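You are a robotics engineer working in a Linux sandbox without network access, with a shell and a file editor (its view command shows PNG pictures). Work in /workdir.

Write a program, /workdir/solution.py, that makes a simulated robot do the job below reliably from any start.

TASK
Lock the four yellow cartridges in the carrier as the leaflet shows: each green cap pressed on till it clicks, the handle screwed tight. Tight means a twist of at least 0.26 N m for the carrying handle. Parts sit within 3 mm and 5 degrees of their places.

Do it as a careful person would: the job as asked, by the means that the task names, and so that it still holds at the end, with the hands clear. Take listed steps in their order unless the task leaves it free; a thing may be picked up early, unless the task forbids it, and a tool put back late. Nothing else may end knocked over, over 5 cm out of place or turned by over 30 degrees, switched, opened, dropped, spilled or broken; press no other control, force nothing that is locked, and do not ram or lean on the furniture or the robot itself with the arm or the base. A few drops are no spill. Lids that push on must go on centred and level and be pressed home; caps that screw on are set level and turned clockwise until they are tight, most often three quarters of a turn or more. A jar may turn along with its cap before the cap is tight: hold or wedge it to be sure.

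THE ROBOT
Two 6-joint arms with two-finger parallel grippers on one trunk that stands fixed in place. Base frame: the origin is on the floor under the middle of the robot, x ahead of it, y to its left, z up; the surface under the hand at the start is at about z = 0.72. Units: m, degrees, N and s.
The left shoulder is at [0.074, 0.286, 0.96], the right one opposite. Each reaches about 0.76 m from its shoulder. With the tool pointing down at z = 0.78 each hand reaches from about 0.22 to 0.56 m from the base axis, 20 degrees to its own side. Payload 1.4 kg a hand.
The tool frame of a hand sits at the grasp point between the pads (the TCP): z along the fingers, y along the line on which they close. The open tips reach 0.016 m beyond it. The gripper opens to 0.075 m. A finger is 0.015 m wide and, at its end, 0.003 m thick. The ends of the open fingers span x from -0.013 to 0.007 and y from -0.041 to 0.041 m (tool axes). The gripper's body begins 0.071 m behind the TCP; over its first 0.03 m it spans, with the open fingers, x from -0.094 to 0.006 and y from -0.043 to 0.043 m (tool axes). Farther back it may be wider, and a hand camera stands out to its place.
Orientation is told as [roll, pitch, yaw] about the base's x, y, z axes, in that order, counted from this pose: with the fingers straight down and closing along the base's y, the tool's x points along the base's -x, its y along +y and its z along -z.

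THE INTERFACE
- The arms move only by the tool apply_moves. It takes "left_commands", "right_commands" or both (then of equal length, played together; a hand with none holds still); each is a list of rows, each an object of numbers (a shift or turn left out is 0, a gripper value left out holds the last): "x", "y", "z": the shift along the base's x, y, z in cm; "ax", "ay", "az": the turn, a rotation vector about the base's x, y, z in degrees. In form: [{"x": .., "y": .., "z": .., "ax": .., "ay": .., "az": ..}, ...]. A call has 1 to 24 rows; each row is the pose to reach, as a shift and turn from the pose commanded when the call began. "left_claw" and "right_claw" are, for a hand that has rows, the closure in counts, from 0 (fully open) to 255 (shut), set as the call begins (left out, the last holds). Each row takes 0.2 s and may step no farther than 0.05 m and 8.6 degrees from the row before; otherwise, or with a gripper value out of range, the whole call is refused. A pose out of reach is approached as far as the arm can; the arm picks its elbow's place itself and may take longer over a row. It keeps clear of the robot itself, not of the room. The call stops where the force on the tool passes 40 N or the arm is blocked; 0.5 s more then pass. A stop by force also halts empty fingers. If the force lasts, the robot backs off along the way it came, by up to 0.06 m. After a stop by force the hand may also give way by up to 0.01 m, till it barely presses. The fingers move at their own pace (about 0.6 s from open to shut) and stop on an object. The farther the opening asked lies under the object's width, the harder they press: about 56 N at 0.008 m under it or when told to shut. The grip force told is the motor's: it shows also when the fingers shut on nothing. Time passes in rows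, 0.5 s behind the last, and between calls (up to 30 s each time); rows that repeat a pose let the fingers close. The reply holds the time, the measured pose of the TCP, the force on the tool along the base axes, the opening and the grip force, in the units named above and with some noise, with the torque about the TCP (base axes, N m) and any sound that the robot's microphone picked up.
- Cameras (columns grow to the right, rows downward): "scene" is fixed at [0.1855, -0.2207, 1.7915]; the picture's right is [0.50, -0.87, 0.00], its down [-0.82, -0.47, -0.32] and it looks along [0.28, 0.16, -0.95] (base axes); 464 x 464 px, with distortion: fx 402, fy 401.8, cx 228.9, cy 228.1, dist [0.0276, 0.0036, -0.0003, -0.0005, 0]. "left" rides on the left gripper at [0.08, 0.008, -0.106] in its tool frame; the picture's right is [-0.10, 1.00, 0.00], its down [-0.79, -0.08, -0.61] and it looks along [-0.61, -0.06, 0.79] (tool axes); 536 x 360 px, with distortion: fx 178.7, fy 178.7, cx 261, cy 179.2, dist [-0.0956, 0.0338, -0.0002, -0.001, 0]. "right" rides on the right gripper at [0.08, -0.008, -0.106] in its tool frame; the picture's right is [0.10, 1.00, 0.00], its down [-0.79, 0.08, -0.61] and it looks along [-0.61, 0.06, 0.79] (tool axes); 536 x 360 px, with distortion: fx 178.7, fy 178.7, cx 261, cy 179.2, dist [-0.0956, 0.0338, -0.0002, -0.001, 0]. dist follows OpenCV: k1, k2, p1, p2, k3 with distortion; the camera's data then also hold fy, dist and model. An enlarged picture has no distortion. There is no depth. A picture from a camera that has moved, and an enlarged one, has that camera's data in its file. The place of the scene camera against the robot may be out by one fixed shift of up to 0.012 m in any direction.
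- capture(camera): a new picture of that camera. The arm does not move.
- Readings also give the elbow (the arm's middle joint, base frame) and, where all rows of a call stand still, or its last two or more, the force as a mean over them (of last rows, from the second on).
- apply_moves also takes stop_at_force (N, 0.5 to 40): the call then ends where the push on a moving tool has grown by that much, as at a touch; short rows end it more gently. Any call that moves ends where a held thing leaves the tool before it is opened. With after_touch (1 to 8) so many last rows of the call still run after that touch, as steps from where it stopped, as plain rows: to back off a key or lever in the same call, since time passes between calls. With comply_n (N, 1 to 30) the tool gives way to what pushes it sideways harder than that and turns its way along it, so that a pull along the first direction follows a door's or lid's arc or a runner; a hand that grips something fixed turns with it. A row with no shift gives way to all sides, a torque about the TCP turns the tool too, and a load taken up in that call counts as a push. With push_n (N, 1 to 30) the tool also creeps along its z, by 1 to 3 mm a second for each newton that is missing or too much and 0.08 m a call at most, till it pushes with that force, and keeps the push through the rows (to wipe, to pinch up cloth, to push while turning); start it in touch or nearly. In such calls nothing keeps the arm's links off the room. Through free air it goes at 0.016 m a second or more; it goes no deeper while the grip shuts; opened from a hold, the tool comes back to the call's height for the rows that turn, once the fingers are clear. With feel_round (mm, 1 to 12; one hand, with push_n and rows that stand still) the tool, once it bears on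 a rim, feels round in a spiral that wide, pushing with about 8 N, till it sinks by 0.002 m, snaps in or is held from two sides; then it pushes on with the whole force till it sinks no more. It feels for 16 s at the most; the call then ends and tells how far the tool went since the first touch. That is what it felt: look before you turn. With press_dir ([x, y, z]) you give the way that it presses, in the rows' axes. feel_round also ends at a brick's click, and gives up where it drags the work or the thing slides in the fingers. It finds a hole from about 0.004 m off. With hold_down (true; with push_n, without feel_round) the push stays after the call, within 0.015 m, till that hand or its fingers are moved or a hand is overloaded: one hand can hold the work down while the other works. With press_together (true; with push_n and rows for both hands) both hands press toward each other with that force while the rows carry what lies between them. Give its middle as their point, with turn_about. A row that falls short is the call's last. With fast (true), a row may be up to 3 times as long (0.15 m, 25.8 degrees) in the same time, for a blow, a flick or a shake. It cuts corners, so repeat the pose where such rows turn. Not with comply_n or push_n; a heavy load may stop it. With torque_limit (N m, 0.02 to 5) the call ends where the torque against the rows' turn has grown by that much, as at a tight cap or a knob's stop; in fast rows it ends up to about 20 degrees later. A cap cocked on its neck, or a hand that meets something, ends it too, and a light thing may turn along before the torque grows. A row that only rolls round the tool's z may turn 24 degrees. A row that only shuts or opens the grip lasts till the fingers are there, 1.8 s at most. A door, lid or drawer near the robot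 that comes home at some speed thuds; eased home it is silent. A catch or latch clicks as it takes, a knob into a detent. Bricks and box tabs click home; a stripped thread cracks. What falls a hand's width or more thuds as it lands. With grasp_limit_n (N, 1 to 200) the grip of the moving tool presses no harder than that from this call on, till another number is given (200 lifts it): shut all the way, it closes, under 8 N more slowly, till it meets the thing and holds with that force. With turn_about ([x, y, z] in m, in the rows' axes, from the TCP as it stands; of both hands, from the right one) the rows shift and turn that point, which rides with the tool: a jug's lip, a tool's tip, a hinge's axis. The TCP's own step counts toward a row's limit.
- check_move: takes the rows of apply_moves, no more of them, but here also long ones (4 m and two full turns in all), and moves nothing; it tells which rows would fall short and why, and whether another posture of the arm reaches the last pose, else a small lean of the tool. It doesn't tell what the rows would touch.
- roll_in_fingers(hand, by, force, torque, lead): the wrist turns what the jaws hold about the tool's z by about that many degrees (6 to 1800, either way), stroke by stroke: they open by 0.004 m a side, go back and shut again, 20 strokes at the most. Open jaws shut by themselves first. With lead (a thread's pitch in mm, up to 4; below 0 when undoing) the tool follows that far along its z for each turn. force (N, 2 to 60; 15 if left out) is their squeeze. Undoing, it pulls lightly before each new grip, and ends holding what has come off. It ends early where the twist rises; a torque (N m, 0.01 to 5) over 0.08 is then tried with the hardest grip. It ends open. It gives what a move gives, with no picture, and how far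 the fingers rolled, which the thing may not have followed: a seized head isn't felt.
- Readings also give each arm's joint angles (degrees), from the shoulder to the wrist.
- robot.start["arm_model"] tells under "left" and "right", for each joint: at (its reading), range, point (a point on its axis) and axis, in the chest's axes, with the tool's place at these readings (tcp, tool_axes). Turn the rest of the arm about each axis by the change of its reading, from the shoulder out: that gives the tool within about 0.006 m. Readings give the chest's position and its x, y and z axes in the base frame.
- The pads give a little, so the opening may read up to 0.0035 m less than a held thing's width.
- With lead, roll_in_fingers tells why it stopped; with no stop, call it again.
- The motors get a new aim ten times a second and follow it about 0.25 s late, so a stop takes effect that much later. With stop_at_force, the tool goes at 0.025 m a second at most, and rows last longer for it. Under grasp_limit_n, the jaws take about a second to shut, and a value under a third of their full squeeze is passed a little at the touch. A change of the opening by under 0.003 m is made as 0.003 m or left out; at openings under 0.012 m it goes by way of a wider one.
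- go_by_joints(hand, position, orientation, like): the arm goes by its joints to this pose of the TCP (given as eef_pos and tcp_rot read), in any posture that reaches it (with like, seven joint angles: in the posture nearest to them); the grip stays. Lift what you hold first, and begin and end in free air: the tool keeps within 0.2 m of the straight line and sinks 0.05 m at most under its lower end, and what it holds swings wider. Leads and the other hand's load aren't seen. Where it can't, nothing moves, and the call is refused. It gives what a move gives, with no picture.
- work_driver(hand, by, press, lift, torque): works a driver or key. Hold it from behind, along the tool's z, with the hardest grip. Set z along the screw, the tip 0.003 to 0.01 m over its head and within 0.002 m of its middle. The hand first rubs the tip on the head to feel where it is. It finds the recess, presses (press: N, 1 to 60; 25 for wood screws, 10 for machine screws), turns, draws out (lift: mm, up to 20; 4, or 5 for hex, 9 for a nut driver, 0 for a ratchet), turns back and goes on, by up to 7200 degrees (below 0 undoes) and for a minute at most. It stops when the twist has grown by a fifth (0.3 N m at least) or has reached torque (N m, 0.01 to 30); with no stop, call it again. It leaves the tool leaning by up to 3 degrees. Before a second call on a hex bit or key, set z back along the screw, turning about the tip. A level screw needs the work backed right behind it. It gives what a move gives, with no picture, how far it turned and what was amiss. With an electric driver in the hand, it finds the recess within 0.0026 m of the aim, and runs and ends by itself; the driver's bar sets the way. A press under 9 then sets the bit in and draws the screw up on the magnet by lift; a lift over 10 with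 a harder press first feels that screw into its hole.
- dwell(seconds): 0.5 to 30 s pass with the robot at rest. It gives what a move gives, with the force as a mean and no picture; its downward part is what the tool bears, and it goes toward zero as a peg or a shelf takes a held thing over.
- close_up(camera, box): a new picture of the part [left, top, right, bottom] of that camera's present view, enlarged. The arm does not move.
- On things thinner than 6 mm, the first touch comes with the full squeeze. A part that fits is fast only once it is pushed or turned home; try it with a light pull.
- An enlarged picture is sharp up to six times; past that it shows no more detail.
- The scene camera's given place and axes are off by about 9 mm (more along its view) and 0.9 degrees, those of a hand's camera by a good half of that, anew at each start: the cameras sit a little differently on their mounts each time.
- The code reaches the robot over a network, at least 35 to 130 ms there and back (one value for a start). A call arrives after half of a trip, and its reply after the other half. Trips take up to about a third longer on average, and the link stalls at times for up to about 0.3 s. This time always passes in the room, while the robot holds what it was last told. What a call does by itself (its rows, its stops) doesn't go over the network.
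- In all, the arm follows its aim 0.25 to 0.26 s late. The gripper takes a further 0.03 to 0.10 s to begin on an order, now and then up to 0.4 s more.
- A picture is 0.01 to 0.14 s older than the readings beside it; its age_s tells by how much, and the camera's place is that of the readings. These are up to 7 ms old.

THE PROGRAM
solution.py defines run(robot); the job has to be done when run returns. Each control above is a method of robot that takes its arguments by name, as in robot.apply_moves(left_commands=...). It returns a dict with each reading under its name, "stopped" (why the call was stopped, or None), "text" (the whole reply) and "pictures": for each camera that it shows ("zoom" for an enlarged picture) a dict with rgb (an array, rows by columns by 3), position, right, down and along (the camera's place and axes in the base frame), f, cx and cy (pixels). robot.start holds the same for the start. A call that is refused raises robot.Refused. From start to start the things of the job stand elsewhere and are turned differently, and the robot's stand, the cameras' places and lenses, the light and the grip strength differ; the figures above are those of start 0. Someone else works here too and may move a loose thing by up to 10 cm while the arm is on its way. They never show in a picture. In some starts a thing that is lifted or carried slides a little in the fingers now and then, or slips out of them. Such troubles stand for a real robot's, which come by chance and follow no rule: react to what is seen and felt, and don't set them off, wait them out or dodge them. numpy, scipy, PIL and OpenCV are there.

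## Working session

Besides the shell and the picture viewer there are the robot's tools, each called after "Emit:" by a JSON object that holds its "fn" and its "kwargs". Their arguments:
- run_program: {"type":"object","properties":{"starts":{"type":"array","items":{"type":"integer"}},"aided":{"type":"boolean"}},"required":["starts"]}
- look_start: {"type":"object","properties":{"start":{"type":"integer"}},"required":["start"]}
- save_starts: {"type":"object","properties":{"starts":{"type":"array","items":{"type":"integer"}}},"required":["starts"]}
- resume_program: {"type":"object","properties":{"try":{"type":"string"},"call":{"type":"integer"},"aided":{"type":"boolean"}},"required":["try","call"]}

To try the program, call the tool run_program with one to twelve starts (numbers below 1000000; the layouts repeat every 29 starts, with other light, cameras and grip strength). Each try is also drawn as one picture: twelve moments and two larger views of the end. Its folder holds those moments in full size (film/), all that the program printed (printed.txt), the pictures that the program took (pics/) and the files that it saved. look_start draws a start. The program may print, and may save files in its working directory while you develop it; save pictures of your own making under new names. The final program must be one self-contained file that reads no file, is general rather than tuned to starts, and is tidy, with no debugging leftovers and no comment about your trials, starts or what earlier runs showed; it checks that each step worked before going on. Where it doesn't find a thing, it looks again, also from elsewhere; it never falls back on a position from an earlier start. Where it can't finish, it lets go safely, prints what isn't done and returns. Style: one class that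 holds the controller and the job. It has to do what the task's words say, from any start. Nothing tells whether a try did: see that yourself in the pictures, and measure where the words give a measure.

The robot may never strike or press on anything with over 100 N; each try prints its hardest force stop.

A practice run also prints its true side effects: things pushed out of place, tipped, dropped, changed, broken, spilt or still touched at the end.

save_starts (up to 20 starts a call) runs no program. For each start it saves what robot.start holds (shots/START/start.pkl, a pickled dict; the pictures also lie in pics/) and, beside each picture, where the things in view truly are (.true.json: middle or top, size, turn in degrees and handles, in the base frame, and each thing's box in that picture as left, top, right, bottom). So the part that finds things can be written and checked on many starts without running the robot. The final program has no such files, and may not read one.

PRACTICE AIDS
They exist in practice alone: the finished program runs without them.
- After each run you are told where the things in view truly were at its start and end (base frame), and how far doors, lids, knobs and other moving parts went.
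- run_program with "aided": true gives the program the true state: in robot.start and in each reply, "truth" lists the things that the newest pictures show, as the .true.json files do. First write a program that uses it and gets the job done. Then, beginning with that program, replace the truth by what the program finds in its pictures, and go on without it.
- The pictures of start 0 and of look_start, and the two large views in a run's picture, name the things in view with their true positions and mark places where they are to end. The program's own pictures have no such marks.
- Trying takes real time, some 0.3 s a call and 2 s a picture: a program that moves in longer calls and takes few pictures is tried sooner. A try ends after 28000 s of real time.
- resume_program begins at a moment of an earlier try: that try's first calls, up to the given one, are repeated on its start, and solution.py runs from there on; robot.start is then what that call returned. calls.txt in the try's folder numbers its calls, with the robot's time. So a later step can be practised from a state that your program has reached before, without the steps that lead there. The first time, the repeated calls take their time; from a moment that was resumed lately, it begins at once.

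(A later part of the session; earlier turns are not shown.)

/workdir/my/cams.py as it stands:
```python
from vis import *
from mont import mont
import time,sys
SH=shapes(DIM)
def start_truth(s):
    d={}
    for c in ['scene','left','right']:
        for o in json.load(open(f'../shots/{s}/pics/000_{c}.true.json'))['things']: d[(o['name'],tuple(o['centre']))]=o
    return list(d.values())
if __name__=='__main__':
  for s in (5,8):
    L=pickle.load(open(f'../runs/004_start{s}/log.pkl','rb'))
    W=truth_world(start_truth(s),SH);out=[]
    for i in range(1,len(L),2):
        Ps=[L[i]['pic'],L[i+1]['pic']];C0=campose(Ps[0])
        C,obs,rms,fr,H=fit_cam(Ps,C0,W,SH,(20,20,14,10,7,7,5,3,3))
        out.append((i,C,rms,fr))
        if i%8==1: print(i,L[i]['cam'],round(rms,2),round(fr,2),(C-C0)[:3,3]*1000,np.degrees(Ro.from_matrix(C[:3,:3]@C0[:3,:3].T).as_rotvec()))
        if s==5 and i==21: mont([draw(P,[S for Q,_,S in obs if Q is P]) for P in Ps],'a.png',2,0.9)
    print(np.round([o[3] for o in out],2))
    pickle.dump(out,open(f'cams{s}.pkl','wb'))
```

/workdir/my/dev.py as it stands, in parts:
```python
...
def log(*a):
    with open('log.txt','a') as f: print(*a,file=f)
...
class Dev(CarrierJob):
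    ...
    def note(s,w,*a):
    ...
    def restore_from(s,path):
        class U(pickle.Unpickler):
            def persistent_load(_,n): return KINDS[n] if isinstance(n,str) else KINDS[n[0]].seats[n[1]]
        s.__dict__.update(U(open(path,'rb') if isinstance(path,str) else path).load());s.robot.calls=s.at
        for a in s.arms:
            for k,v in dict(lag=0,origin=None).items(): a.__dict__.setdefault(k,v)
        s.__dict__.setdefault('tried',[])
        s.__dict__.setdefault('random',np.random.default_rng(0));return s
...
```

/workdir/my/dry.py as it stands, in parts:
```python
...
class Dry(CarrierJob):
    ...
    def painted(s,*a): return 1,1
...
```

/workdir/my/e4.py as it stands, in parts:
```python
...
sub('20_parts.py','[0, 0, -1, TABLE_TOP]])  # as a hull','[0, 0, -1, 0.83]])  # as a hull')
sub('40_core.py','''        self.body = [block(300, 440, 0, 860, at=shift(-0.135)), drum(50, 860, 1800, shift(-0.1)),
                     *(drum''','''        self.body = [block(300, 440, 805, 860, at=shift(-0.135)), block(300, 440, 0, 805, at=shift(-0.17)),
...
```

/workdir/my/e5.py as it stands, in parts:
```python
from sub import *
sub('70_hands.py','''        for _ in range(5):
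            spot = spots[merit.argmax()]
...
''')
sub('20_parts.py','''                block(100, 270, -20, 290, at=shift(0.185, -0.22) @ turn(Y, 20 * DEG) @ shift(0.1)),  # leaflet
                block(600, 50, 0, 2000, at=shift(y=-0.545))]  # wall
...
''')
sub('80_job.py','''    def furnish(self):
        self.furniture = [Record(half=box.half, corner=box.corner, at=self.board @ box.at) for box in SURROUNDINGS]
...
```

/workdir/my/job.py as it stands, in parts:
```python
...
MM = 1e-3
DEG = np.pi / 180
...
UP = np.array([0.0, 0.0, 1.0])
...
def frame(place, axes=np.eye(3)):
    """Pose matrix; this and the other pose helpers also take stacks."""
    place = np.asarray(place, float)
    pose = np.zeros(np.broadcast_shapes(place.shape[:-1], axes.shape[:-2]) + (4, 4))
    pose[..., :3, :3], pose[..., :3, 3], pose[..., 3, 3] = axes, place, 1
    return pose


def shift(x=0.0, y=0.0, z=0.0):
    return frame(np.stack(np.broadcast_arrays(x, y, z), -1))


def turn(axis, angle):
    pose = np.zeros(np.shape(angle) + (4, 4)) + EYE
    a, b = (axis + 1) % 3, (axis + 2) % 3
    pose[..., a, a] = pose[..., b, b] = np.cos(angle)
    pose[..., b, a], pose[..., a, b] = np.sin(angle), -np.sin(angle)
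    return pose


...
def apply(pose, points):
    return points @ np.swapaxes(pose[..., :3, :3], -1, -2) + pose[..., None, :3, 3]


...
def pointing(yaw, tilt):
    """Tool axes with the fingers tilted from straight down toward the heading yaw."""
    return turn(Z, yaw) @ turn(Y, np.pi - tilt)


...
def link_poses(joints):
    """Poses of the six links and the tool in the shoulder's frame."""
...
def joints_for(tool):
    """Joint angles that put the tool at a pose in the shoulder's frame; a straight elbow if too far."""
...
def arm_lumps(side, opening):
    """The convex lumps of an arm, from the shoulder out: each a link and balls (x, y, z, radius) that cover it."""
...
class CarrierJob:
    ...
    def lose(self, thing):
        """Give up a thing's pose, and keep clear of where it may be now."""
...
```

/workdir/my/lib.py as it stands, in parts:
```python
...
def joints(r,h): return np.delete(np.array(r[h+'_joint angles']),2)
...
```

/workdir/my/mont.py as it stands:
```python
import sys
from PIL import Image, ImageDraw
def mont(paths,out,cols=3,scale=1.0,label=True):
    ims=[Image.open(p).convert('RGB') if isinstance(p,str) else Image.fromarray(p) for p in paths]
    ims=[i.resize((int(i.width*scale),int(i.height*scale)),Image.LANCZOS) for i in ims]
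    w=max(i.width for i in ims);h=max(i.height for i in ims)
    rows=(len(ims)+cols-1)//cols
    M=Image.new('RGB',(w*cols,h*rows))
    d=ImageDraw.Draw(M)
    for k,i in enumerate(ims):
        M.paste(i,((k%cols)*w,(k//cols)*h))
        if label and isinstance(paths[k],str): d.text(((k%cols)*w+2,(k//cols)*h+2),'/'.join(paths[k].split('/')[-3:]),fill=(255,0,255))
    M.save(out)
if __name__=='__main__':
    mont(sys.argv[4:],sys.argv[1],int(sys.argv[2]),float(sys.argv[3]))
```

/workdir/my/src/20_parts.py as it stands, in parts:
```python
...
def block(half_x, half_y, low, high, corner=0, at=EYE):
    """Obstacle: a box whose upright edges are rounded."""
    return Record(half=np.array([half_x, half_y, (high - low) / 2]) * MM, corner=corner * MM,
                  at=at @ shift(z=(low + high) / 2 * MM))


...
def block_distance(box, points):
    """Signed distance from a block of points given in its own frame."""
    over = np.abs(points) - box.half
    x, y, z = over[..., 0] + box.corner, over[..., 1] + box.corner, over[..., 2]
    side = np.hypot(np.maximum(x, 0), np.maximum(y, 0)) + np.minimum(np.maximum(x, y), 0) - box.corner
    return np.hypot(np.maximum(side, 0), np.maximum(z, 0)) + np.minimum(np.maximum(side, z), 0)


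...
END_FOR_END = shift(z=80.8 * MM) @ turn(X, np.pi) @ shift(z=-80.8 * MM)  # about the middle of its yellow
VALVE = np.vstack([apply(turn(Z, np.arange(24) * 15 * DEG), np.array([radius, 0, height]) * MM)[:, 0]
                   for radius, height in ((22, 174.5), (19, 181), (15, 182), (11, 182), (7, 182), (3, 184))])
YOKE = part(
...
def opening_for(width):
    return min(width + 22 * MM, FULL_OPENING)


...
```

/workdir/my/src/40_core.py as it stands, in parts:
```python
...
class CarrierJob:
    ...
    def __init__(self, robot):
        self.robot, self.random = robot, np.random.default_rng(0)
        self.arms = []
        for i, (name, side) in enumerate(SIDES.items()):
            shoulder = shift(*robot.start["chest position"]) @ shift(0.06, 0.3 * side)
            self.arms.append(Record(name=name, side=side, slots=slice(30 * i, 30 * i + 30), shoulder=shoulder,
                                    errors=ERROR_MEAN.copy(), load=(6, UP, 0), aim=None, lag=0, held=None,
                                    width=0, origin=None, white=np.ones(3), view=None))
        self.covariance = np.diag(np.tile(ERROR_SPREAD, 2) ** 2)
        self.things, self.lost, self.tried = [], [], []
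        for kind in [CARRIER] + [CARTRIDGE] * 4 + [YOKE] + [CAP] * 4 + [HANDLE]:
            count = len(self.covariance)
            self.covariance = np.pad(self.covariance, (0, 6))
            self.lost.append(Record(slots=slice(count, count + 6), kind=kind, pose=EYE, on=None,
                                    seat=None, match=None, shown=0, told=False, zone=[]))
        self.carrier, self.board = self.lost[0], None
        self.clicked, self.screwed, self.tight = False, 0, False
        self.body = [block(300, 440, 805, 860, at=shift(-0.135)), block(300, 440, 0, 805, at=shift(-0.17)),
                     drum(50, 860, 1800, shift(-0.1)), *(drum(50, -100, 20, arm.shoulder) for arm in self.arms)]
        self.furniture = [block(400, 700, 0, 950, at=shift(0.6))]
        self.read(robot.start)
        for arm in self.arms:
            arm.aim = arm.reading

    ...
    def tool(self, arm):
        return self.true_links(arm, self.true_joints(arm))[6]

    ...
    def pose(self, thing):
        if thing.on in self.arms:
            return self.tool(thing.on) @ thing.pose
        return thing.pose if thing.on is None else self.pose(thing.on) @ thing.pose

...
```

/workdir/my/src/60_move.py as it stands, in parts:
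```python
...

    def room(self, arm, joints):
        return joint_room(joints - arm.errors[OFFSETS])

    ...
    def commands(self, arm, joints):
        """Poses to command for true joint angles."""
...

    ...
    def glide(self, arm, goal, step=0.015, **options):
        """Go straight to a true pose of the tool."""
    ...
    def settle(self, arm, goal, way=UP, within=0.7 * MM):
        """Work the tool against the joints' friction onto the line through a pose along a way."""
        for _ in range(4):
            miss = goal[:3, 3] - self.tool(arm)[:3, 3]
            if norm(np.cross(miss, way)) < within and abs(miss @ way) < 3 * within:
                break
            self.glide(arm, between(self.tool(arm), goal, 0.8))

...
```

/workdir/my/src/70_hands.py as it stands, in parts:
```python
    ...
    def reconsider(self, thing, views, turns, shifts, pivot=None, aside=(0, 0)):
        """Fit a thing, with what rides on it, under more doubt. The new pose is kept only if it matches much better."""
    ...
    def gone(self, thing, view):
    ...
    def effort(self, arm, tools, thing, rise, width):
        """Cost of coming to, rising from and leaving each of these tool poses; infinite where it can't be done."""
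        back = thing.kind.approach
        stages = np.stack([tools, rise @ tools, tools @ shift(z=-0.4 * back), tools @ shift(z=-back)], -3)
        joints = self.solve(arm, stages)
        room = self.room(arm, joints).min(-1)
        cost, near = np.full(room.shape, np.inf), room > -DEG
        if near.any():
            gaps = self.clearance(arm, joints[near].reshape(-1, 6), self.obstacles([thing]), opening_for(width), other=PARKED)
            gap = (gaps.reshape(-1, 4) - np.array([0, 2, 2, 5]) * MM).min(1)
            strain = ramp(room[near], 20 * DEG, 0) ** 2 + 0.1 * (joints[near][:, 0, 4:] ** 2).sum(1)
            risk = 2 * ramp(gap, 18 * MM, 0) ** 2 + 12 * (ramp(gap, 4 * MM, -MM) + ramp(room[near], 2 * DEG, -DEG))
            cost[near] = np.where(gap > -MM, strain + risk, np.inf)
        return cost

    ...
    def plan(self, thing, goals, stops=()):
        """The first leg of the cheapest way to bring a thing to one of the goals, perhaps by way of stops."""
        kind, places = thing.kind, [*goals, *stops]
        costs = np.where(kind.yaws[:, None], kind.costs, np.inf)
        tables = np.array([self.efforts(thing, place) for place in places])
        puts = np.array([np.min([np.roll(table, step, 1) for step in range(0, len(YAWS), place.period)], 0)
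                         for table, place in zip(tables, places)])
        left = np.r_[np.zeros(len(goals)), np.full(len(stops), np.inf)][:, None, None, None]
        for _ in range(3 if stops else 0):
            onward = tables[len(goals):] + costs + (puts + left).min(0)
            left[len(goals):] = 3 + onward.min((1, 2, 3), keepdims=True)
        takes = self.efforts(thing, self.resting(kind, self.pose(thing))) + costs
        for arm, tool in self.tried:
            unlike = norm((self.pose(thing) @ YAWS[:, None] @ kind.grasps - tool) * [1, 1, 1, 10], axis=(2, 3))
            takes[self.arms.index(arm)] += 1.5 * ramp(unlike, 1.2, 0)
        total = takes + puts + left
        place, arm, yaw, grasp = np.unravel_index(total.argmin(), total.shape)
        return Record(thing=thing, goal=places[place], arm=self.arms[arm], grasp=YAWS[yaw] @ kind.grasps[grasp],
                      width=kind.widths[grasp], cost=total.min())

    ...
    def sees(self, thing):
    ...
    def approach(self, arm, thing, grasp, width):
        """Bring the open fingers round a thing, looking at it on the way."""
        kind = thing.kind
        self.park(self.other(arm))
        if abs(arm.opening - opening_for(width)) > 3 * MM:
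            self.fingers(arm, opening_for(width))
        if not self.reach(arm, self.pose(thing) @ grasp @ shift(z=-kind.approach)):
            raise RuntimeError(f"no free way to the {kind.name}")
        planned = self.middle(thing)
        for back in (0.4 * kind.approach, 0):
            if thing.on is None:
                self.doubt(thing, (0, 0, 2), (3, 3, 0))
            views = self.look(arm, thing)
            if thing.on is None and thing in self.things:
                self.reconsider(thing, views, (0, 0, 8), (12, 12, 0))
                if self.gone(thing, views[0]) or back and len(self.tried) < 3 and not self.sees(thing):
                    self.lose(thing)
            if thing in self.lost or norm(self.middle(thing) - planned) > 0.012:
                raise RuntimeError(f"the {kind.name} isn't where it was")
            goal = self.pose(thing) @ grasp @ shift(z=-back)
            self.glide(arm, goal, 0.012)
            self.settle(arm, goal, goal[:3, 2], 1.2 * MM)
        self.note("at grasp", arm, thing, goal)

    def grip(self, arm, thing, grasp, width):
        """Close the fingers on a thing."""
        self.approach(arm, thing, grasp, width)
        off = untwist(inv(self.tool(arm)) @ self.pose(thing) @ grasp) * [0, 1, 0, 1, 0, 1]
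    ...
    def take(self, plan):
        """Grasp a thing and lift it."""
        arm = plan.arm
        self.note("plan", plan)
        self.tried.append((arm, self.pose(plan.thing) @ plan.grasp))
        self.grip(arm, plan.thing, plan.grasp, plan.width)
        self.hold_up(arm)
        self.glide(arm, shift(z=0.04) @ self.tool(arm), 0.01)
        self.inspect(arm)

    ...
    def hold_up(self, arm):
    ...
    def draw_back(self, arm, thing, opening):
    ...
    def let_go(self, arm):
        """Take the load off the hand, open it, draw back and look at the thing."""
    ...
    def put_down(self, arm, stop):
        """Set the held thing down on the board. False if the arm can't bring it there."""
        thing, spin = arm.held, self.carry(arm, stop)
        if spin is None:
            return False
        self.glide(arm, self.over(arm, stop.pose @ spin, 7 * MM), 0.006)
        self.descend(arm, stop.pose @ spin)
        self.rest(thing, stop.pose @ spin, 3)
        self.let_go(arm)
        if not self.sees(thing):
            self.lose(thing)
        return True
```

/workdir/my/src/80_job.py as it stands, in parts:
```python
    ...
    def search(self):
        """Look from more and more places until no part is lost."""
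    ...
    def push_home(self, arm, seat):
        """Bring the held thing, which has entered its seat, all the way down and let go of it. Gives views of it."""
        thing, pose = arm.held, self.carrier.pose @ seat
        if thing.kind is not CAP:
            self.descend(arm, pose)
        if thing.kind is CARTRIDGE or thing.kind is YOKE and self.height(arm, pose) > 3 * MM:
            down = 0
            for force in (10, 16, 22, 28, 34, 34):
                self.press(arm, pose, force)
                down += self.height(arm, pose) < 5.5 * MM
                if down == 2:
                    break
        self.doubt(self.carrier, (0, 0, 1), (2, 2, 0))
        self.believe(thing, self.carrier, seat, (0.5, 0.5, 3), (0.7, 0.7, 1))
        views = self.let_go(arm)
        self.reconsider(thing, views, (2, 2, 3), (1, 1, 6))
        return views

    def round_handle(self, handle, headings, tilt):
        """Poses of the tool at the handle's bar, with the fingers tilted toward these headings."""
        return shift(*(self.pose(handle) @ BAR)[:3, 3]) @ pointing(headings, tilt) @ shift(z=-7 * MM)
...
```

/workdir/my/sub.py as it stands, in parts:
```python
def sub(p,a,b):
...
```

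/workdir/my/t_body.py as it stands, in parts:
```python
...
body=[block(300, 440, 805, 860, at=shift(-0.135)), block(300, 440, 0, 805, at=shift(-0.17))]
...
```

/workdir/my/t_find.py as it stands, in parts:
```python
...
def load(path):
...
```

```bash
cd /workdir/my; cat >> t_body.py <<'E'
print('-----')
for bad,sh,g,t,per,txt in rows:
    if bad and -0.004<g<0.015:
        G=[[ (block_distance(b,apply(inv(b.at),p[:,:3]))-p[:,3]).min()*1000 for p in per] for b in body]
        G=np.array(G);b,l=np.unravel_index(G.argmin(),G.shape);p=per[l];i=(block_distance(body[b],apply(inv(body[b].at),p[:,:3]))-p[:,3]).argmin()
        print(bad,f'short {sh*1000:.0f} g {g*1000:.0f}',t[:3,3]*1000,'box',b,'lump',l,p[i]*1000,G.min(0).round()[3:])
E
python3 t_body.py | sed -n '/-----/,$p'; grep -n "body" /workdir/runs/033_start*/log.txt | cut -c1-400
```

```text
-----
True short 13 g -4 [179.3 245.3 871.3] box 0 lump 7 [155.5 214.1 855.6   1.6] [121.  86.  70.  35.  -6.]
True short 7 g -3 [173.2 -61.8 842. ] box 0 lump 7 [ 161.7 -100.8  854.8    2.9] [79. 66. 44. 11. -6.]
True short 4 g -3 [173.9 -35.8 836.2] box 0 lump 7 [162.4 -74.2 823.5   1.6] [91. 68. 44.  2. -4.]
True short 6 g -3 [ 177.1 -129.7  817.3] box 0 lump 7 [ 168.2 -174.5  857.     8. ] [42. 44. 19.  7. -5.]
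True short 24 g -3 [194.7 143.9 813.8] box 0 lump 7 [158.6 197.7 841.8  10.4] [ 50.  29.   3.  62. -17.]
True short 24 g -3 [214.1  34.1 791. ] box 0 lump 6 [160.6  -2.5 819.3  10.4] [ 26.  12.  -3. -15.  80.]
True short 22 g -2 [189.2 273.5 785.3] box 0 lump 6 [161.2 315.6 834.5  10.4] [ 40.  35.   1. -14.  54.]
True short 6 g -1 [183.3 257.1 841.6] box 0 lump 6 [163.6 292.6 853.5   2.9] [57. 66. 43. -4. 24.]
True short 16 g -1 [ 167.  -254.6  875. ] box 0 lump 7 [ 158.5 -293.2  860.8    1.6] [28. 89. 62. 16. -1.]
True short 46 g -0 [153.  317.3 875.6] box 0 lump 7 [132.3 283.8 861.    1.6] [39. 91. 66. 14. -1.]
True short 12 g -0 [ 192.6 -322.8  868.6] box 0 lump 7 [ 153.3 -318.4  853.8    1.6] [114.  78.  69.  59.  -8.]
True short 8 g -0 [184.8 104.1 845.8] box 0 lump 6 [161.1 137.3 857.3   2.9] [55. 69. 46. -6. 28.]
True short 38 g 0 [ 159.5 -315.1  876.9] box 0 lump 7 [ 120.5 -315.9  861.6    1.6] [77. 95. 76. 32. -0.]
True short 15 g 0 [196.8 248.3 822.9] box 0 lump 6 [160.  271.7 852.5   6. ] [ 71.  50.  25. -11.  62.]
True short 8 g 0 [180.6  46.3 811.5] box 0 lump 6 [162.4  81.6 807.4   2. ] [67. 57. 22. -4. 21.]
True short 14 g 1 [197.6 295.4 838.7] box 0 lump 6 [158.6 313.1 856.9   4.2] [29. 62. 36. -7. 54.]
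True short 8 g 1 [185.  195.8 804.6] box 0 lump 7 [170.2 149.9 856.4  10.4] [42. 44. 10. 30. -5.]
True short 17 g 1 [199.9 -18.8 789.4] box 0 lump 7 [167.4 -54.  841.4  10.4] [19. 38.  1. 57. -8.]
True short 27 g 1 [201.7 180.2 826.9] box 0 lump 7 [167.8 145.2 862.7   8. ] [ 6. 50. 21. 28. -4.]
True short 17 g 1 [200.4 145.9 792.3] box 0 lump 7 [163.9 190.2 843.5  10.4] [ 61.  27.   8.  68. -12.]
True short 21 g 1 [209.8 -91.4 762.4] box 0 lump 6 [162.  -86.6 839.3  10.4] [ 36.  14.   2. -13.  82.]
True short 15 g 1 [198.2 338.1 822. ] box 0 lump 7 [161.  315.  851.3   6. ] [ 75.  47.  24.  65. -10.]
True short 13 g 2 [ 189.8 -302.7  848.6] box 0 lump 7 [ 158.  -326.9  848.5    2.3] [88. 73. 51. 49. -9.]
True short 7 g 3 [ 186.2 -341.2  872.9] box 0 lump 6 [ 160.9 -311.6  857.6    1.6] [81. 94. 73. -4. 43.]
True short 11 g 3 [224.4 -47.8 798.7] box 0 lump 6 [163.7 -28.9 854.7   8. ] [87. 41. 20. -9. 64.]
True short 11 g 3 [252.1 -59.9 755.6] box 0 lump 6 [169.2 -52.6 826.4  10.4] [104.  43.   7.  -6.  56.]
True short 12 g 4 [ 257.3 -135.6  787.5] box 0 lump 6 [ 168.9 -118.5  849.4   10.4] [107.  46.   9.  -7.  59.]
True short 4 g 4 [ 233.5 -196.4  808.9] box 0 lump 6 [ 169.1 -170.2  857.5    8. ] [96. 47. 24. -4. 68.]
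True short 13 g 4 [217.1 -35.8 834.8] box 0 lump 7 [167.2 -10.4 857.4   8. ] [16. 47.  9. 83. -6.]
True short 14 g 5 [ 196.4 -221.   754.3] box 0 lump 7 [ 169.  -263.5  803.7   10.4] [ 8. 41.  8. 67. -6.]
True short 11 g 5 [197.5  60.8 858. ] box 0 lump 6 [158.   59.  851.7   2. ] [32. 69. 33. -9. 69.]
True short 10 g 6 [ 177.3 -287.7  881.8] box 0 lump 7 [ 141.3 -303.2  866.9    1.6] [115.  96.  84.  44.   5.]
True short 49 g 6 [ 140.6 -343.1  882.6] box 0 lump 6 [ 102.5 -334.2  867.6    1.6] [109.  96.  84.   6.  13.]
True short 42 g 6 [ 179.2 -321.4  873.3] box 0 lump 6 [ 168.8 -283.7  862.3    1.8] [66. 92. 71.  3. 22.]
True short 14 g 6 [223.2 -26.  803.8] box 0 lump 7 [169.7   7.1 836.   10.4] [24. 30.  6. 89. -6.]
True short 4 g 7 [202.8  21.9 806.6] box 0 lump 6 [175.7  61.8 858.1  10.4] [22. 47. 12.  0. 43.]
True short 8 g 7 [166.9 342.9 883.5] box 0 lump 6 [139.4 371.2 868.5   1.6] [124.  94.  84.   7.  30.]
True short 14 g 7 [216.   33.6 753.4] box 0 lump 7 [167.7  46.9 803.1  10.4] [33. 20.  7. 88. -7.]
True short 8 g 7 [207.8   5.9 842.3] box 0 lump 6 [165.3  -8.3 855.    4.2] [21. 61. 24. -4. 79.]
True short 7 g 9 [203.3  -1.4 846.9] box 0 lump 6 [162.3   9.2 857.    2.3] [48. 71. 39. -5. 74.]
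True short 11 g 9 [223.  170.5 800. ] box 0 lump 7 [171.5 214.9 818.9  10.4] [43. 21. 10. 92. -4.]
True short 6 g 12 [221.8  -2.  795. ] box 0 lump 6 [174.   -5.3 855.1  10.4] [61. 42. 18. -1. 89.]
True short 14 g 12 [189.7 324.9 864.2] box 0 lump 7 [174.8 287.8 862.5   2.3] [56. 85. 61. 30.  8.]
True short 7 g 12 [211.  143.9 797.4] box 0 lump 6 [173.3  98.9 847.2  10.4] [68. 36. 18. -2. 79.]
True short 35 g 14 [ 160.8 -315.2  890.9] box 0 lump 7 [ 122.3 -309.3  875.6    1.6] [105. 107.  92.  36.  14.]
True short 23 g 15 [ 191.1 -144.4  881. ] box 0 lump 6 [ 172.1 -110.3  866.     1.6] [ 60. 100.  75.   8.  47.]
/workdir/runs/033_start3/log.txt:136:   !! #278 {'left hand out of reach, approached as far as the arm can': "row 1 (row 1: the arm would meet the robot's body; short by 0.011 m and 0.0 degrees)"}
/workdir/runs/033_start3/log.txt:137:   !! #279 {'left hand out of reach, approached as far as the arm can': "row 2 (row 2: the arm would meet the robot's body; short by 0.006 m and 0.0 degrees)"}
/workdir/runs/033_start3/log.txt:138:   !! #280 {'left hand out of reach, approached as far as the arm can': "row 1 (row 1: the arm would meet the robot's body; short by 0.003 m and 0.0 degrees)"}
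/workdir/runs/033_start3/log.txt:139:   !! #281 {'left hand out of reach, approached as far as the arm can': "row 1 (row 1: the arm would meet the robot's body; short by 0.01 m and 0.0 degrees)"}
/workdir/runs/033_start3/log.txt:140:   !! #282 {'left hand out of reach, approached as far as the arm can': "row 1 (row 1: the arm would meet the robot's body; short by 0.008 m and 0.0 degrees)"}
```

```bash
cd /workdir/my; sed -n 125,160p /workdir/runs/033_start3/log.txt | cut -c1-260; cat > t_body2.py <<'E'
from dev import *
L=pickle.load(open('/workdir/runs/033_start3/log.pkl','rb'))
body=[block(300, 440, 805, 860, at=shift(-0.135)), block(300, 440, 0, 805, at=shift(-0.17))]
for i in range(272,286):
    n,k,r=L[i-1]
    if n!='apply_moves': continue
    axes = Rotation.from_euler("xyz", r["left_tcp_rot"], degrees=True).as_matrix()
    t=frame(r['left_eef_pos'],axes)@pointing(0,0);sh=shift(0.06,0.3,0.96);links=sh@link_poses(joints_for(inv(sh)@t))
    print(i,t[:3,3]*1000,r['left_width'],[[round(min((block_distance(b,apply(inv(b.at)@links[l],p[:,:3]))-p[:,3]).min() for b in body)*1000) for l,p in arm_lumps(1,o)[3:]] for o in (0.045,0.075)])
E
python3 t_body2.py
```

```text
   #256 t354 sink at[-0.4 -1.1  8.6] lean[-0.1  0.2] F[-0.3  0.5 -1.2]
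   #257 t356 sink at[ 0. -1.  4.] lean[-0.2  0.2] F[0.7 0.4 0.1]
   #258 t357 sink at[ 0.1 -1.1  0.2] lean[-0.2  0.1] F[-0.6 -0.6  1.1]
   #259 t358 sink at[ 0.2 -1.2  0.3] lean[-0.2  0.2] F[0.6 0.7 0.8]
   #260 t359 sunk at[ 0.5 -1.4  0.8] lean[-0.2  0.2] F[-1.1 -1.7  2.7]
  #265 t362 look yoke plate m0.82 p0.97 err[-0.4  0.3  0.1] true[  0.   0. 180.] tilt 0.1/0 yaw -90.0 BAD carrier 0.40/9/p0.49
#265 t362 SEATED yoke plate err[-0.1  0.1 -0. ] true[  0.   0. 180.] tilt 0.1/0 yaw -90.0
saved at0265 cpu 42
#265 t362 PLAN cap at[219.7 -11.4 744. ] left cost 1.7 w23 tilt 10 -> seat[314.1  56.8 923.9] lean 0
  #270 t377 look cap m1.00 p0.96 err[ 0.2 -0.2  0. ] true[-134.  -28.    0.] tilt 0.0/0 yaw 3.0
  #277 t382 look cap m0.97 p0.97 err[ 0.3 -0.2  0. ] true[-134.  -28.    0.] tilt 0.0/0 yaw 3.0
   !! #278 {'left hand out of reach, approached as far as the arm can': "row 1 (row 1: the arm would meet the robot's body; short by 0.011 m and 0.0 degrees)"}
   !! #279 {'left hand out of reach, approached as far as the arm can': "row 2 (row 2: the arm would meet the robot's body; short by 0.006 m and 0.0 degrees)"}
   !! #280 {'left hand out of reach, approached as far as the arm can': "row 1 (row 1: the arm would meet the robot's body; short by 0.003 m and 0.0 degrees)"}
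   !! #281 {'left hand out of reach, approached as far as the arm can': "row 1 (row 1: the arm would meet the robot's body; short by 0.01 m and 0.0 degrees)"}
   !! #282 {'left hand out of reach, approached as far as the arm can': "row 1 (row 1: the arm would meet the robot's body; short by 0.008 m and 0.0 degrees)"}
  #282 t386 at grasp miss[-1.9  3.3 25.2]
#285 t390 SETBACK the fingers missed the cap
  #286 t390 look BAD handle 0.41/17/p0.71
#286 t390 PLAN cap at[ 481.2 -195.9  744.1] right cost 1.9 w23 tilt 15 -> seat[314.3 -22.5 924. ] lean 0
  #290 t403 look cap m0.98 p0.93 err[0.3 1.2 0.1] true[ 127. -213.    0.] tilt 0.1/0 yaw -154.0
  #294 t406 look cap m0.97 p0.94 err[0.4 0.9 0.1] true[ 127. -213.    0.] tilt 0.1/0 yaw -154.0
  #295 t407 at grasp miss[ 0.2 -0.3  1.6]
  #299 t409 look cap m1.00 p0.95 err[ 0.6  1.5 -0.5] true[ 124. -214.   32.] tilt 1.1/1 yaw -154.0 hand[ 3.4  0.7 24.7]
  #302 t413 look cap m0.95 p0.99 err[0.6 1.1 0.4] true[-40. -39. 220.] tilt 0.4/2 yaw -179.0 hand[ 3.6  0.6 24.3]
   #305 t417 sink at[ 0.4 -1.2  7.2] lean[-0.   0.4] F[-0.3  0.3  1.8]
   #306 t418 sink at[-0.1  0.3  0.9] lean[-0.1  0.3] F[ 1.  -0.6  3.2]
   #308 t420 sunk at[ 0.2 -0.   3. ] lean[-0.1  0.2] F[-3.1 -4.2 -1.9]
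   !! #309 {'heard': 'snap'}
   #309 t424 press at[ 0.3 -0.2  0. ] lean[ 0.1 -0.1] F[2.5 2.4 0. ]
  #314 t427 look cap m0.62 p1.00 err[-0.2  0.3  0.3] true[-40. -40. 189.] tilt 0.2/0 yaw -179.0
#314 t427 SEATED cap err[-0.1  0.2  0. ] true[-40. -40. 189.] tilt 0.1/0 yaw -179.0
saved at0314 cpu 58
#314 t427 PLAN cap at[220.3 -11.8 743.9] left cost 1.6 w23 tilt 10 -> seat[313.7  56.9 923.9] lean 0
  #318 t439 look cap m1.00 p0.96 err[ 0.6 -0.5 -0. ] true[-134.  -28.    0.] tilt 0.0/0 yaw 3.0
  #323 t442 look cap m1.00 p0.97 err[ 0.4 -0.2  0. ] true[-134.  -28.    0.] tilt 0.0/0 yaw 3.0
272 [214.4 -12.8 788. ] 0.0451 [[43, 30, 7, 71, 5], [43, 30, 7, 86, -10]]
273 [214.7 -12.7 788. ] 0.0451 [[43, 30, 7, 71, 5], [43, 30, 7, 86, -10]]
274 [214.7 -12.7 788. ] 0.0451 [[43, 30, 7, 71, 5], [43, 30, 7, 86, -10]]
275 [214.7 -12.7 788. ] 0.0451 [[43, 30, 7, 71, 5], [43, 30, 7, 86, -10]]
278 [214.7 -12.7 788. ] 0.0451 [[43, 30, 7, 71, 5], [43, 30, 7, 86, -10]]
279 [213.8 -13.4 788. ] 0.0451 [[43, 29, 6, 69, 4], [43, 29, 6, 84, -11]]
280 [213.1 -11.7 790.7] 0.0451 [[44, 30, 6, 69, 3], [44, 30, 6, 84, -11]]
281 [213.  -11.6 790.5] 0.0451 [[43, 30, 6, 69, 3], [43, 30, 6, 84, -11]]
282 [212.5 -11.7 791.8] 0.0451 [[43, 30, 6, 68, 2], [43, 30, 6, 83, -12]]
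283 [212.5 -10.8 792.6] 0.0 [[43, 31, 6, 68, 3], [43, 31, 6, 83, -12]]
284 [212.  -10.8 793. ] 0.0451 [[44, 31, 6, 68, 2], [44, 31, 6, 83, -12]]
285 [211.1   0.5 865.8] 0.0451 [[95, 91, 69, 68, 20], [95, 91, 69, 83, 5]]
```

```bash
cd /workdir/my; cp -r src src_v5; cat sub.py; cat relook.py; cat dry.py; cat t_find.py; ls /workdir/runs | tail -8; ls /workdir/shots
```

```text
def sub(p,a,b):
    p='/workdir/my/src/'+p if p[0].isdigit() else p
    s=open(p).read();assert s.count(a)==1,(p,a,s.count(a));open(p,'w').write(s.replace(a,b))
def cut(p,a,b,new):
    p='/workdir/my/src/'+p if p[0].isdigit() else p
    s=open(p).read();assert s.count(a)==1,(p,a,s.count(a));i=s.index(a);j=s.index(b,i+1) if b else len(s);open(p,'w').write(s[:i]+new+s[j:])
"""replay saved looks offline"""
from dev import *
import dev,io,glob
def relook(path,quiet=True):
    st,armname,idx,shots,truth=pickle.load(open(path,'rb'))
    shots=[{k:{**p,'rgb':cv2.imdecode(p['rgb'],1)} for k,p in x.items()} for x in shots]
    J=offline(io.BytesIO(st));J.keep_looks=False;J.pics=False;J.reply={'time':0}
    for t in J.things+J.lost:
        for k,v in dict(told=False,tried=[]).items(): t.__dict__.setdefault(k,v)
    def close_up(**k):
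        if len(shots)<2: raise KeyError
        return {'pictures':shots[1]}
    J.robot=Record(truth=truth,calls=J.at,capture=lambda **k:{'pictures':shots[0]},close_up=close_up)
    arm=J.arms[armname=='right'];things=[(J.things+J.lost)[i] for i in idx]
    return J,arm,things
def looks(pat): return sorted(glob.glob(f'/workdir/runs/{pat}/look*.pkl'))
if __name__=='__main__':
    dev.log=lambda *a:print(*a)
    for n in sys.argv[2:]:
        J,arm,things=relook(f'/workdir/runs/{sys.argv[1]}/look{int(n):04d}.pkl');J.look(arm,*things)
"""kinematic dry run of the planning logic"""
from dev import *
import dev,json,glob
dev.log=lambda *a:None
def layout(n):
    T={}
    for f in glob.glob(f'/workdir/shots/{n}/pics/*.true.json'):
        for o in json.load(open(f))['things']: T[(o['name'],tuple(o['centre']))]=o
    out=[]
    for o in T.values():
        k=NAMES.get(o['name'])
        if k is None: continue
        tilt,yaw=o['tilt'],o['yaw']
        if k is CARTRIDGE and tilt>45 and np.sin(yaw*DEG)<0: yaw+=180
        out.append((k,frame(o['centre'])@turn(Z,(yaw if k not in(CARRIER,YOKE) else 0)*DEG)@turn(X,tilt*DEG)@shift(z=-CEN[k.name]*MM)))
    return out
class Dry(CarrierJob):
    def __init__(s,things,seed=0):
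        st={'chest position':[0,0,0.96]}
        for n in SIDES: st.update({n+'_tcp_rot':[0,0,0],n+'_eef_pos':[0.3,0.2*SIDES[n],0.97],n+'_width':0.075})
        super().__init__(Record(start=st,Refused=KeyError));s.rng=np.random.default_rng(seed);s.out=[];s.routes=[];s.mingap=1
        for a in s.arms: a.joints=PARKED.copy()
        for k,p in things:
            t=next(t for t in s.lost if t.kind is k);s.lost.remove(t);s.things.append(t);t.pose=p
        s.board=s.carrier.pose@shift(*BOARD_MIDDLE);s.furnish()
    def send(s,arm,joints,**k):
        q=joints[-1];arm.joints=q-arm.errors[OFFSETS]-arm.errors[SOFTNESS]*weight_torques(q,LINK_MASSES+[arm.load])
    def fingers(s,arm,o): arm.opening=o or s.w-0.001
    def look(s,arm,*things):
        for t in things:
            t.match=1
            if t.seat is None and t.on is not s.carrier: t.pose=t.pose@twist(s.rng.normal(0,[.003]*3+[.0004]*3))
        return [None]
    def descend(s,arm,seat,within=0): s.glide(arm,s.over(arm,seat));return True
    def press(s,*a): s.clicked=True
    def tell_ends(s,t): t.told=True
    def painted(s,*a): return 1,1
    def search(s): pass
    def gone(s,*a): return False
    def reconsider(s,*a,**k): pass
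    def route(s,arm,goal,spread):
        t0=time.time();r=super().route(arm,goal,spread);s.routes.append((spread,r is not None,time.time()-t0))
        if r is None and s.keep: pickle.dump((s.key,len(s.routes)),open('/tmp/fail.pkl','wb'))
        if r is None and spread<=0.01: s.out.append('NOROUTE')
        return r
    keep=False
    def screw_tight(s,h):
        arm,tilt,end=s.choose_sweep(h);s.approach(arm,h,inv(s.pose(h))@s.round_handle(h,end+s.rng.uniform(5,95)*DEG,tilt),FULL_OPENING)
        s.draw_back(arm,h,FULL_OPENING);s.tight=True;s.out.append(f'{arm.name[0]}{tilt/DEG:.0f}')
    def note(s,w,*a):
        if w=='plan':
            p=a[0];s.w=p.width;s.out.append(f"{p.thing.kind.name[:3]}:{p.arm.name[0]}{p.cost:.1f}/{180-lean(p.grasp)/DEG:.0f}"+('' if p.goal.seat is not None else f">{lean(p.goal.pose)/DEG:.0f}"))
        if w=='setback': s.out.append(f'[{sys.exc_info()[1]}]')
def flip(things):
    return [(k,frame(apply(p,k.middle)[0])@turn(Z,np.pi)@frame(-apply(p,k.middle)[0])@p if k is HANDLE else p) for k,p in things]
if __name__=='__main__':
    job.print=lambda *a:None;job.MOST_SETBACKS=2
    for n in sys.argv[1:]:
        t0=time.time();L=layout(int(n.rstrip('f')));J=Dry(flip(L) if 'f' in n else L);J.run();R=np.array(J.routes)
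        print(n,*J.out,J.undone() or 'ok',f'{time.time()-t0:.0f}s routes fail',[int((R[R[:,0]==k,1]==0).sum()) for k in (0.022,0.016,0.01)],f'{R[:,2].sum():.0f}s',flush=True)
from dev import *
import dev,glob
from cams import start_truth
V='-v' in sys.argv
class D(CarrierJob):
    def note(s,*w):
        if V and w[0]=='rivals' and w[1].kind is HANDLE: print('   guess',w[1].kind.name,w[2][0][:3,3]*1000,[(round(lean(p)/DEG),round(np.arctan2(p[1,2],p[0,2])/DEG),round(float(m.match),2),round(m.fill)) for p,m in zip(w[2],w[3])])
def load(path):
    views,start=pickle.load(open(path,'rb'));J=D(Record(start=start))
    for v in views: v.load=(6,UP,0);v.arm=J.arms[v.arm=='right'];v.image=v.image.astype(np.float32);v.like=likeness(v.image)
    for v in views:
        v.hand=[wrap(b) for _,b in arm_lumps(v.arm.side,0.075)[-4:]];o=J.other(v.arm);L=J.true_links(o,PARKED);v.beside=[wrap(b,L[l]) for l,b in arm_lumps(o.side,0.075)]+[PLATFORM]
    for a in J.arms: J.balance_white([v for v in views if v.arm is a][0])
    for v in views: v.image=(v.image/v.arm.white).astype(np.float32);v.like=likeness(v.image)
    return J,views
def compare(J,truth):
    out=[];b=[o for o in truth if o['name']=='carrier base'][0];off=apply(J.pose(J.carrier),np.array([0,0,.108]))[0]-b['centre']
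    for o in truth:
        k=NAMES.get(o['name'])
        if k is None or k is CARRIER: continue
        c=[(apply(J.pose(t),np.array([0,0,CEN[k.name]/1000]))[0]-off-o['centre'],J.pose(t)) for t in J.things if t.kind is k]
        if not c: out.append(k.name+' MISSING');continue
        e,M=min(c,key=lambda e:norm(e[0]));x=f'{k.name[:3]} {norm(e)*1000:.1f}'
        if o['tilt'] or lean(M)>0.1: x+=f"(t{lean(M)/DEG-o['tilt']:.0f},h{(np.degrees(np.arctan2(M[1,2],M[0,2]))-(o['yaw'] if k is not CARTRIDGE else abs(o['yaw']))+270)%360-180:.0f})"
        elif norm(e)<0.005: continue
        out.append(x)
    return ' '.join(out)
if __name__=='__main__':
  for s in [a for a in sys.argv[1:] if a[0]!='-']:
    J,views=load(sorted(glob.glob(f'../runs/*_start{s}/views.pkl'))[-1]);t0=time.time()
    J.find_carrier(views);J.board=J.carrier.pose@shift(*BOARD_MIDDLE);J.find_all(views);J.refit(views);m=[]
    for h in J.of_kind(HANDLE):
        for v in views: J.absorb(v,[h]);m+=[h.match] if h.match is not None else []
    print(s,compare(J,start_truth(int(s))),np.round(m,2).tolist(),f'{time.time()-t0:.0f}s',flush=True)
030_start8
031_start0
031_start8
032_start0
032_start8
033_start3
033_start4
034_start3
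0
1
10
11
12
13
14
15
16
17
18
19
2
3
4
5
6
7
8
9
```

```bash
cd /workdir/my; cat > p1.py <<'E'
from sub import *
sub('20_parts.py','''VALVE = np.vstack([apply(turn(Z, np.arange(24) * 15 * DEG), np.array([radius, 0, height]) * MM)[:, 0]
''','''VALVE = np.vstack([(turn(Z, np.arange(24) * 15 * DEG)[:, :3, 0] * radius + height * UP) * MM
''')
# the robot's own reckoning of its trunk
sub('70_hands.py','''            gap = (gaps.reshape(-1, 4) - np.array([0, 2, 2, 5]) * MM).min(1)
''','''            gap = (gaps.reshape(-1, 4) - np.array([0, 2, 2, 5]) * MM).min(1)
            gap = np.minimum(gap, self.trunk_gap(arm, joints[near][:, ::2], opening_for(width)).min(1))
''')
sub('60_move.py','''    def room(self, arm, joints):''','''    def trunk_gap(self, arm, joints, opening):
        """How much nearer to its trunk the robot would let a hand come; it goes by its own readings."""
        balls = np.vstack([balls for _, balls in arm_lumps(arm.side, opening)[3:]])
        points = apply(self.commands(arm, joints), balls[:, :3])
        return (block_distance(self.body[0], apply(inv(self.body[0].at), points)) - balls[:, 3]).min(-1) - 5 * MM

    def room(self, arm, joints):''')
sub('70_hands.py','''                if self.gone(thing, views[0]) or back and len(self.tried) < 3 and not self.sees(thing):
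''','''                often = sum(norm(tool[:3, 3] - planned) < 0.08 for _, tool in self.failed) > 2
                if self.gone(thing, views[0]) or back and not often and not self.sees(thing):
''')
sub('70_hands.py','''        self.note("at grasp", arm, thing, goal)
''','''        self.note("at grasp", arm, thing, goal)
        if norm((self.tool(arm) - goal)[:3, 3]) > 6 * MM:
            self.draw_back(arm, thing, arm.opening)
            raise RuntimeError(f"the hand doesn't get round the {kind.name}")
''')
sub('70_hands.py','for arm, tool in self.tried:','for arm, tool in self.failed:')
sub('70_hands.py','''        self.tried.append((arm, self.pose(plan.thing) @ plan.grasp))
        self.grip(arm, plan.thing, plan.grasp, plan.width)
        self.hold_up(arm)
        self.glide(arm, shift(z=0.04) @ self.tool(arm), 0.01)
''','''        self.failed.append((arm, self.pose(plan.thing) @ plan.grasp))  # until the thing is up
        self.grip(arm, plan.thing, plan.grasp, plan.width)
        self.hold_up(arm)
        self.glide(arm, shift(z=0.04) @ self.tool(arm), 0.01)
        self.failed.pop()
''')
sub('70_hands.py','''        self.tried = []
''','')
sub('40_core.py','self.things, self.lost, self.tried = [], [], []','self.things, self.lost, self.failed = [], [], []')
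sub('70_hands.py','''        self.let_go(arm)
        if not self.sees(thing):
            self.lose(thing)
''','''        views = self.let_go(arm)
        if thing in self.things:
            self.reconsider(thing, views, (0, 0, 8), (12, 12, 0))
        if thing in self.things and not self.sees(thing) and self.painted(thing, views[0])[0] < 0.45:
            self.lose(thing)
''')
sub('80_job.py','''        for _ in range(4):
            goals = [self.seating''','''        for _ in range(4):
            if self.lost:
                self.search()
            goals = [self.seating''')
sub('80_job.py','(10, 16, 22, 28, 34, 34)','(10, 16, 22, 28, 34)')
sub('dev.py',"s.__dict__.setdefault('tried',[])","s.__dict__.setdefault('failed',[])")
E
python3 p1.py; python3 build.py; python3 relook.py 033_start4 143 204 213; grep -n "PECK\|press\|PLAN\|SETB" /workdir/runs/033_start4/log.txt | cut -c1-170 | head -70
```

```text
1852 lines
  #141 t0 look cartridge m0.25 p0.53 err[-2.3 -0.1  0.1] true[-91.  204.  -62.5] tilt 90.0/90 yaw 31.0
  #202 t0 look cartridge m0.05 p0.51 err[0.7 0.2 0.3] true[279.  115.  -77.5] tilt 90.0/90 yaw 92.0
  #211 t0 look cartridge m0.44 p0.45 err[ 1.  -0.1  0.1] true[279.  115.  -77.5] tilt 90.1/90 yaw 92.0
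14:#41 t74 PLAN cartridge at[440.9 149.6 820.7] right cost 0.5 w65 tilt 50 -> seat[498.5 -32.5 742.2] lean 0
29:   #71 t116 press at[-1.   0.6  1.9] lean[-0.3  0. ] F[-1.9 -0.6  0.6]
30:   #72 t120 press at[-1.1  1.2  2.1] lean[-0.3 -0.1] F[ 2.2  0.8 -0.3]
34:#77 t124 PLAN cartridge at[309.5 178.4 820.3] left cost 0.6 w65 tilt 50 -> seat[499.4  46.7 742.2] lean 0
49:   #107 t169 press at[-0.   2.3  2.9] lean[0.3 0.1] F[0.8 0.6 0.9]
50:   #108 t173 press at[-0.2  0.6  2.2] lean[-0.1  0.3] F[-11.4   2.7  -0.6]
54:#113 t177 PLAN cartridge at[736.2 244.1 752.8] left cost 13.2 w65 tilt 130 -> stop[317.5 293.6 768. ] lean 90
65:#143 t217 SETBACK no cartridge can be grasped
84:#171 t270 PLAN cartridge at[364.4 219.4 767.7] left cost 2.1 w65 tilt 80 -> seat[419.1  48.  742.2] lean 0
95:   #195 t308 press at[ 4.1 -0.4  5.1] lean[-1.3  0. ] F[-0.1  2.9 -0.4]
96:   #196 t312 press at[ 4.  -0.5  5.3] lean[-1.2 -0. ] F[ 1.9 -1.2 -3.6]
100:#201 t317 PLAN cartridge at[727.8 123.4 753.3] left cost 15.2 w65 tilt 140 -> stop[377.5 226.4 768. ] lean 90
102:#204 t327 SETBACK the cartridge isn't where it was
115:#210 t337 PLAN cartridge at[728.9 122.4 753.1] left cost 16.3 w65 tilt 130 -> stop[377.5 226.4 768. ] lean 90
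117:#213 t343 SETBACK the cartridge isn't where it was
134:#228 t365 PLAN cartridge at[729.5 123.5 752.9] left cost 17.5 w65 tilt 140 -> stop[377.5 226.4 768. ] lean 90
145:#254 t398 PLAN cartridge at[416.4 302.7 767.9] left cost 3.2 w65 tilt 70 -> seat[420.3 -31.8 742.4] lean 0
164:  #286 t451 PECK aim[0. 0.] touched[2.3 0.1] h18.8
169:   #295 t467 press at[ 2.8  1.5 18.1] lean[-2.4 -0.9] F[-6.3  1.6  9. ]
170:   #296 t471 press at[ 2.8  1.3 18.1] lean[-2.7 -1. ] F[-3.6 -3.   7.7]
171:   #297 t475 press at[ 1.8  0.7 17.2] lean[-2.7 -1.2] F[-4.8  0.3  5.4]
172:   #298 t479 press at[-1.2  0.3 16.1] lean[-2.5 -1.3] F[-7.5  3.8  5.9]
174:   #299 t481 press at[-13.9  -0.3   4.6] lean[-0.3 -2.8] F[-0.2 -2.   3.1]
176:   #300 t483 press at[ 1.9  1.2 -5.1] lean[-0.2  0.1] F[-2.   3.   2.2]
180:#305 t487 PLAN yoke plate at[ 488.5 -327.5  753.8] right cost 1.0 w30 tilt 30 -> seat[459.6   8.  915. ] lean 0
196:#344 t529 PLAN cap at[ 282.3 -124.1  744.1] right cost 1.8 w23 tilt 20 -> seat[420.1 -32.  924. ] lean 0
206:   #371 t563 press at[ 1.5  0.6 -0.6] lean[-0.1  0.4] F[-4.  -2.3 -3.4]
210:#376 t567 PLAN cap at[ 366.4 -126.6  744. ] left cost 1.9 w23 tilt 20 -> seat[421.4  47.8 924. ] lean 0
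221:   #402 t601 press at[-0.2 -0.4 -0.2] lean[0.  0.2] F[-8.9  5.4 -5. ]
225:#407 t604 PLAN cap at[ 511.3 -205.3  744.2] right cost 2.2 w23 tilt 25 -> seat[500.1 -31.9 924.2] lean 0
235:   #433 t634 press at[-0.2  0.   0.5] lean[-0.6  0.2] F[ 4.   2.5 -1.1]
239:#438 t638 PLAN cap at[ 597.1 -262.8  744.3] right cost 2.7 w23 tilt 35 -> seat[500.8  48.2 924.1] lean 0
249:   #465 t667 press at[ 0.5 -0.8 -0.2] lean[0.2 0. ] F[-8.3 -7.1 -4.9]
253:#470 t670 PLAN handle at[ 302.9 -179.1  746.9] right cost 8.7 w32 tilt 100 -> stop[ 295.6 -160.   753.2] lean 103
264:#499 t701 PLAN handle at[ 318.8 -160.6  747.6] right cost 2.6 w32 tilt 80 -> seat[460.3   7.2 946.1] lean 0
```

```bash
cd /workdir/my; sed -n 145,180p /workdir/runs/033_start4/log.txt | cut -c1-330; cat > t_raw.py <<'E'
from relook import *
ims=[]
for n in sys.argv[2:]:
    st,armname,idx,shots,truth=pickle.load(open(f'/workdir/runs/{sys.argv[1]}/look{int(n):04d}.pkl','rb'))
    for x in shots:
        for p in x.values(): ims.append(cv2.resize(cv2.imdecode(p['rgb'],1),(536,360)))
    if len(shots)==1: ims.append(0*ims[0])
rows=[np.hstack(ims[i:i+2]) for i in range(0,len(ims),2)]
cv2.imwrite('a.png',np.vstack(rows)[...,::-1])
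E
python3 t_raw.py 033_start4 143 204 213
```

```text
#254 t398 PLAN cartridge at[416.4 302.7 767.9] left cost 3.2 w65 tilt 70 -> seat[420.3 -31.8 742.4] lean 0
  #257 t402 look cartridge m0.82 p0.87 err[-0.2 -0.1 -0. ] true[-40.  303.  -62.5] tilt 89.8/90 yaw 150.0
  #260 t404 look cartridge m0.85 p0.86 err[ 0.7 -1.5 -0.1] true[-40.  303.  -62.5] tilt 90.0/90 yaw 150.0
  #262 t407 at grasp miss[ 0.3  0.8 -0.2]
  #265 t410 look cartridge m0.65 p0.84 err[ 0.1 -2.  -0.8] true[-45.  300.  -27.5] tilt 91.7/91 yaw 150.0 hand[95.4 -0.4 33.3] BAD carrier 0.00/8/p0.69
  #268 t418 look cartridge m0.51 p0.85 err[-1.1  0.3 -2.7] true[-46.  -52.   60.5] tilt 4.6/5 yaw 105.0 hand[95.4 -0.3 33.2]
   #274 t425 sink at[ 2.3 -2.7 26. ] lean[-4.1 -3. ] F[-0.8  0.4 -2.3]
   #275 t426 sink at[ 2.8 -2.8 22.7] lean[-4.1 -3.1] F[-1.   0.5 -2. ]
   #276 t428 sink at[ 3.5 -3.8 22.2] lean[-4.3 -2.6] F[-0.9 -0.5 -1. ]
   #277 t430 sunk at[ 3.6 -3.1 23. ] lean[-4.2 -2.4] F[ 0.4 -1.   1.9]
   #278 t432 sink at[ 4.3 -0.4 20.8] lean[-4.4 -2.9] F[-0.9  2.6 -2.2]
   #279 t434 sink at[ 5.  -1.1 20.9] lean[-4.6 -2.7] F[-0.7  1.6 -1.3]
   #280 t436 sunk at[ 4.4 -0.5 21.7] lean[-4.4 -2.6] F[ 0.4 -0.2  1. ]
   #281 t439 sink at[ 2.7 -0.7 20.7] lean[-4.6 -3.4] F[ 0.  -5.4 -3.9]
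   #282 t441 sunk at[ 2.4 -1.  21.2] lean[-4.2 -3. ] F[ 2.1 -3.   0.5]
   #283 t444 sink at[ 2.9  2.5 20.3] lean[-4.3 -3.5] F[-2.1  3.4 -1.1]
   #284 t446 sunk at[ 2.6  2.1 21.2] lean[-4.2 -3.5] F[ 2.8 -2.7 -0.9]
   #285 t448 sink at[ 5.6 -1.3 20.3] lean[-4.7 -2.8] F[ 2.8 -7.3 -5.2]
   #286 t451 sunk at[ 2.3  0.1 18.8] lean[-4.  -2.9] F[0.1 0.  1.3]
  #286 t451 PECK aim[0. 0.] touched[2.3 0.1] h18.8
   #291 t457 sink at[-0.3  0.4 24.1] lean[-3.7 -3.7] F[ 0.8 -0.9 -0.8]
   #292 t458 sink at[-0.1  0.1 18. ] lean[-3.8 -3.4] F[-0.3 -0.9 -1. ]
   #293 t460 sink at[ 1.7  2.2 18.2] lean[-1.6 -0.9] F[-6.   8.1  0.9]
   #294 t463 sunk at[ 1.2  1.6 19.6] lean[-1.  -0.7] F[-1.4  1.   2.7]
   #295 t467 press at[ 2.8  1.5 18.1] lean[-2.4 -0.9] F[-6.3  1.6  9. ]
   #296 t471 press at[ 2.8  1.3 18.1] lean[-2.7 -1. ] F[-3.6 -3.   7.7]
   #297 t475 press at[ 1.8  0.7 17.2] lean[-2.7 -1.2] F[-4.8  0.3  5.4]
   #298 t479 press at[-1.2  0.3 16.1] lean[-2.5 -1.3] F[-7.5  3.8  5.9]
   !! #299 {'stopped': 'stopped in row 8 (left hand): the force on the tool passed its limit at 60 N (the readings are from after the stop); the commanded pose is now the measured one'}
   #299 t481 press at[-13.9  -0.3   4.6] lean[-0.3 -2.8] F[-0.2 -2.   3.1]
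   !! #300 {'stopped': 'stopped in row 8 (left hand): the force on the tool passed its limit at 40 N (the readings are from after the stop); the commanded pose is now the measured one'}
   #300 t483 press at[ 1.9  1.2 -5.1] lean[-0.2  0.1] F[-2.   3.   2.2]
  #305 t487 look cartridge m0.53 p0.85 err[-0.3  0.7  0.7] true[-40.  -40.    8.5] tilt 0.1/0 yaw 103.0
#305 t487 SEATED cartridge err[-0.1  0.1 -1.1] true[-40.  -40.    8.5] tilt 0.1/0 yaw 103.0
saved at0305 cpu 75
#305 t487 PLAN yoke plate at[ 488.5 -327.5  753.8] right cost 1.0 w30 tilt 30 -> seat[459.6   8.  915. ] lean 0
```

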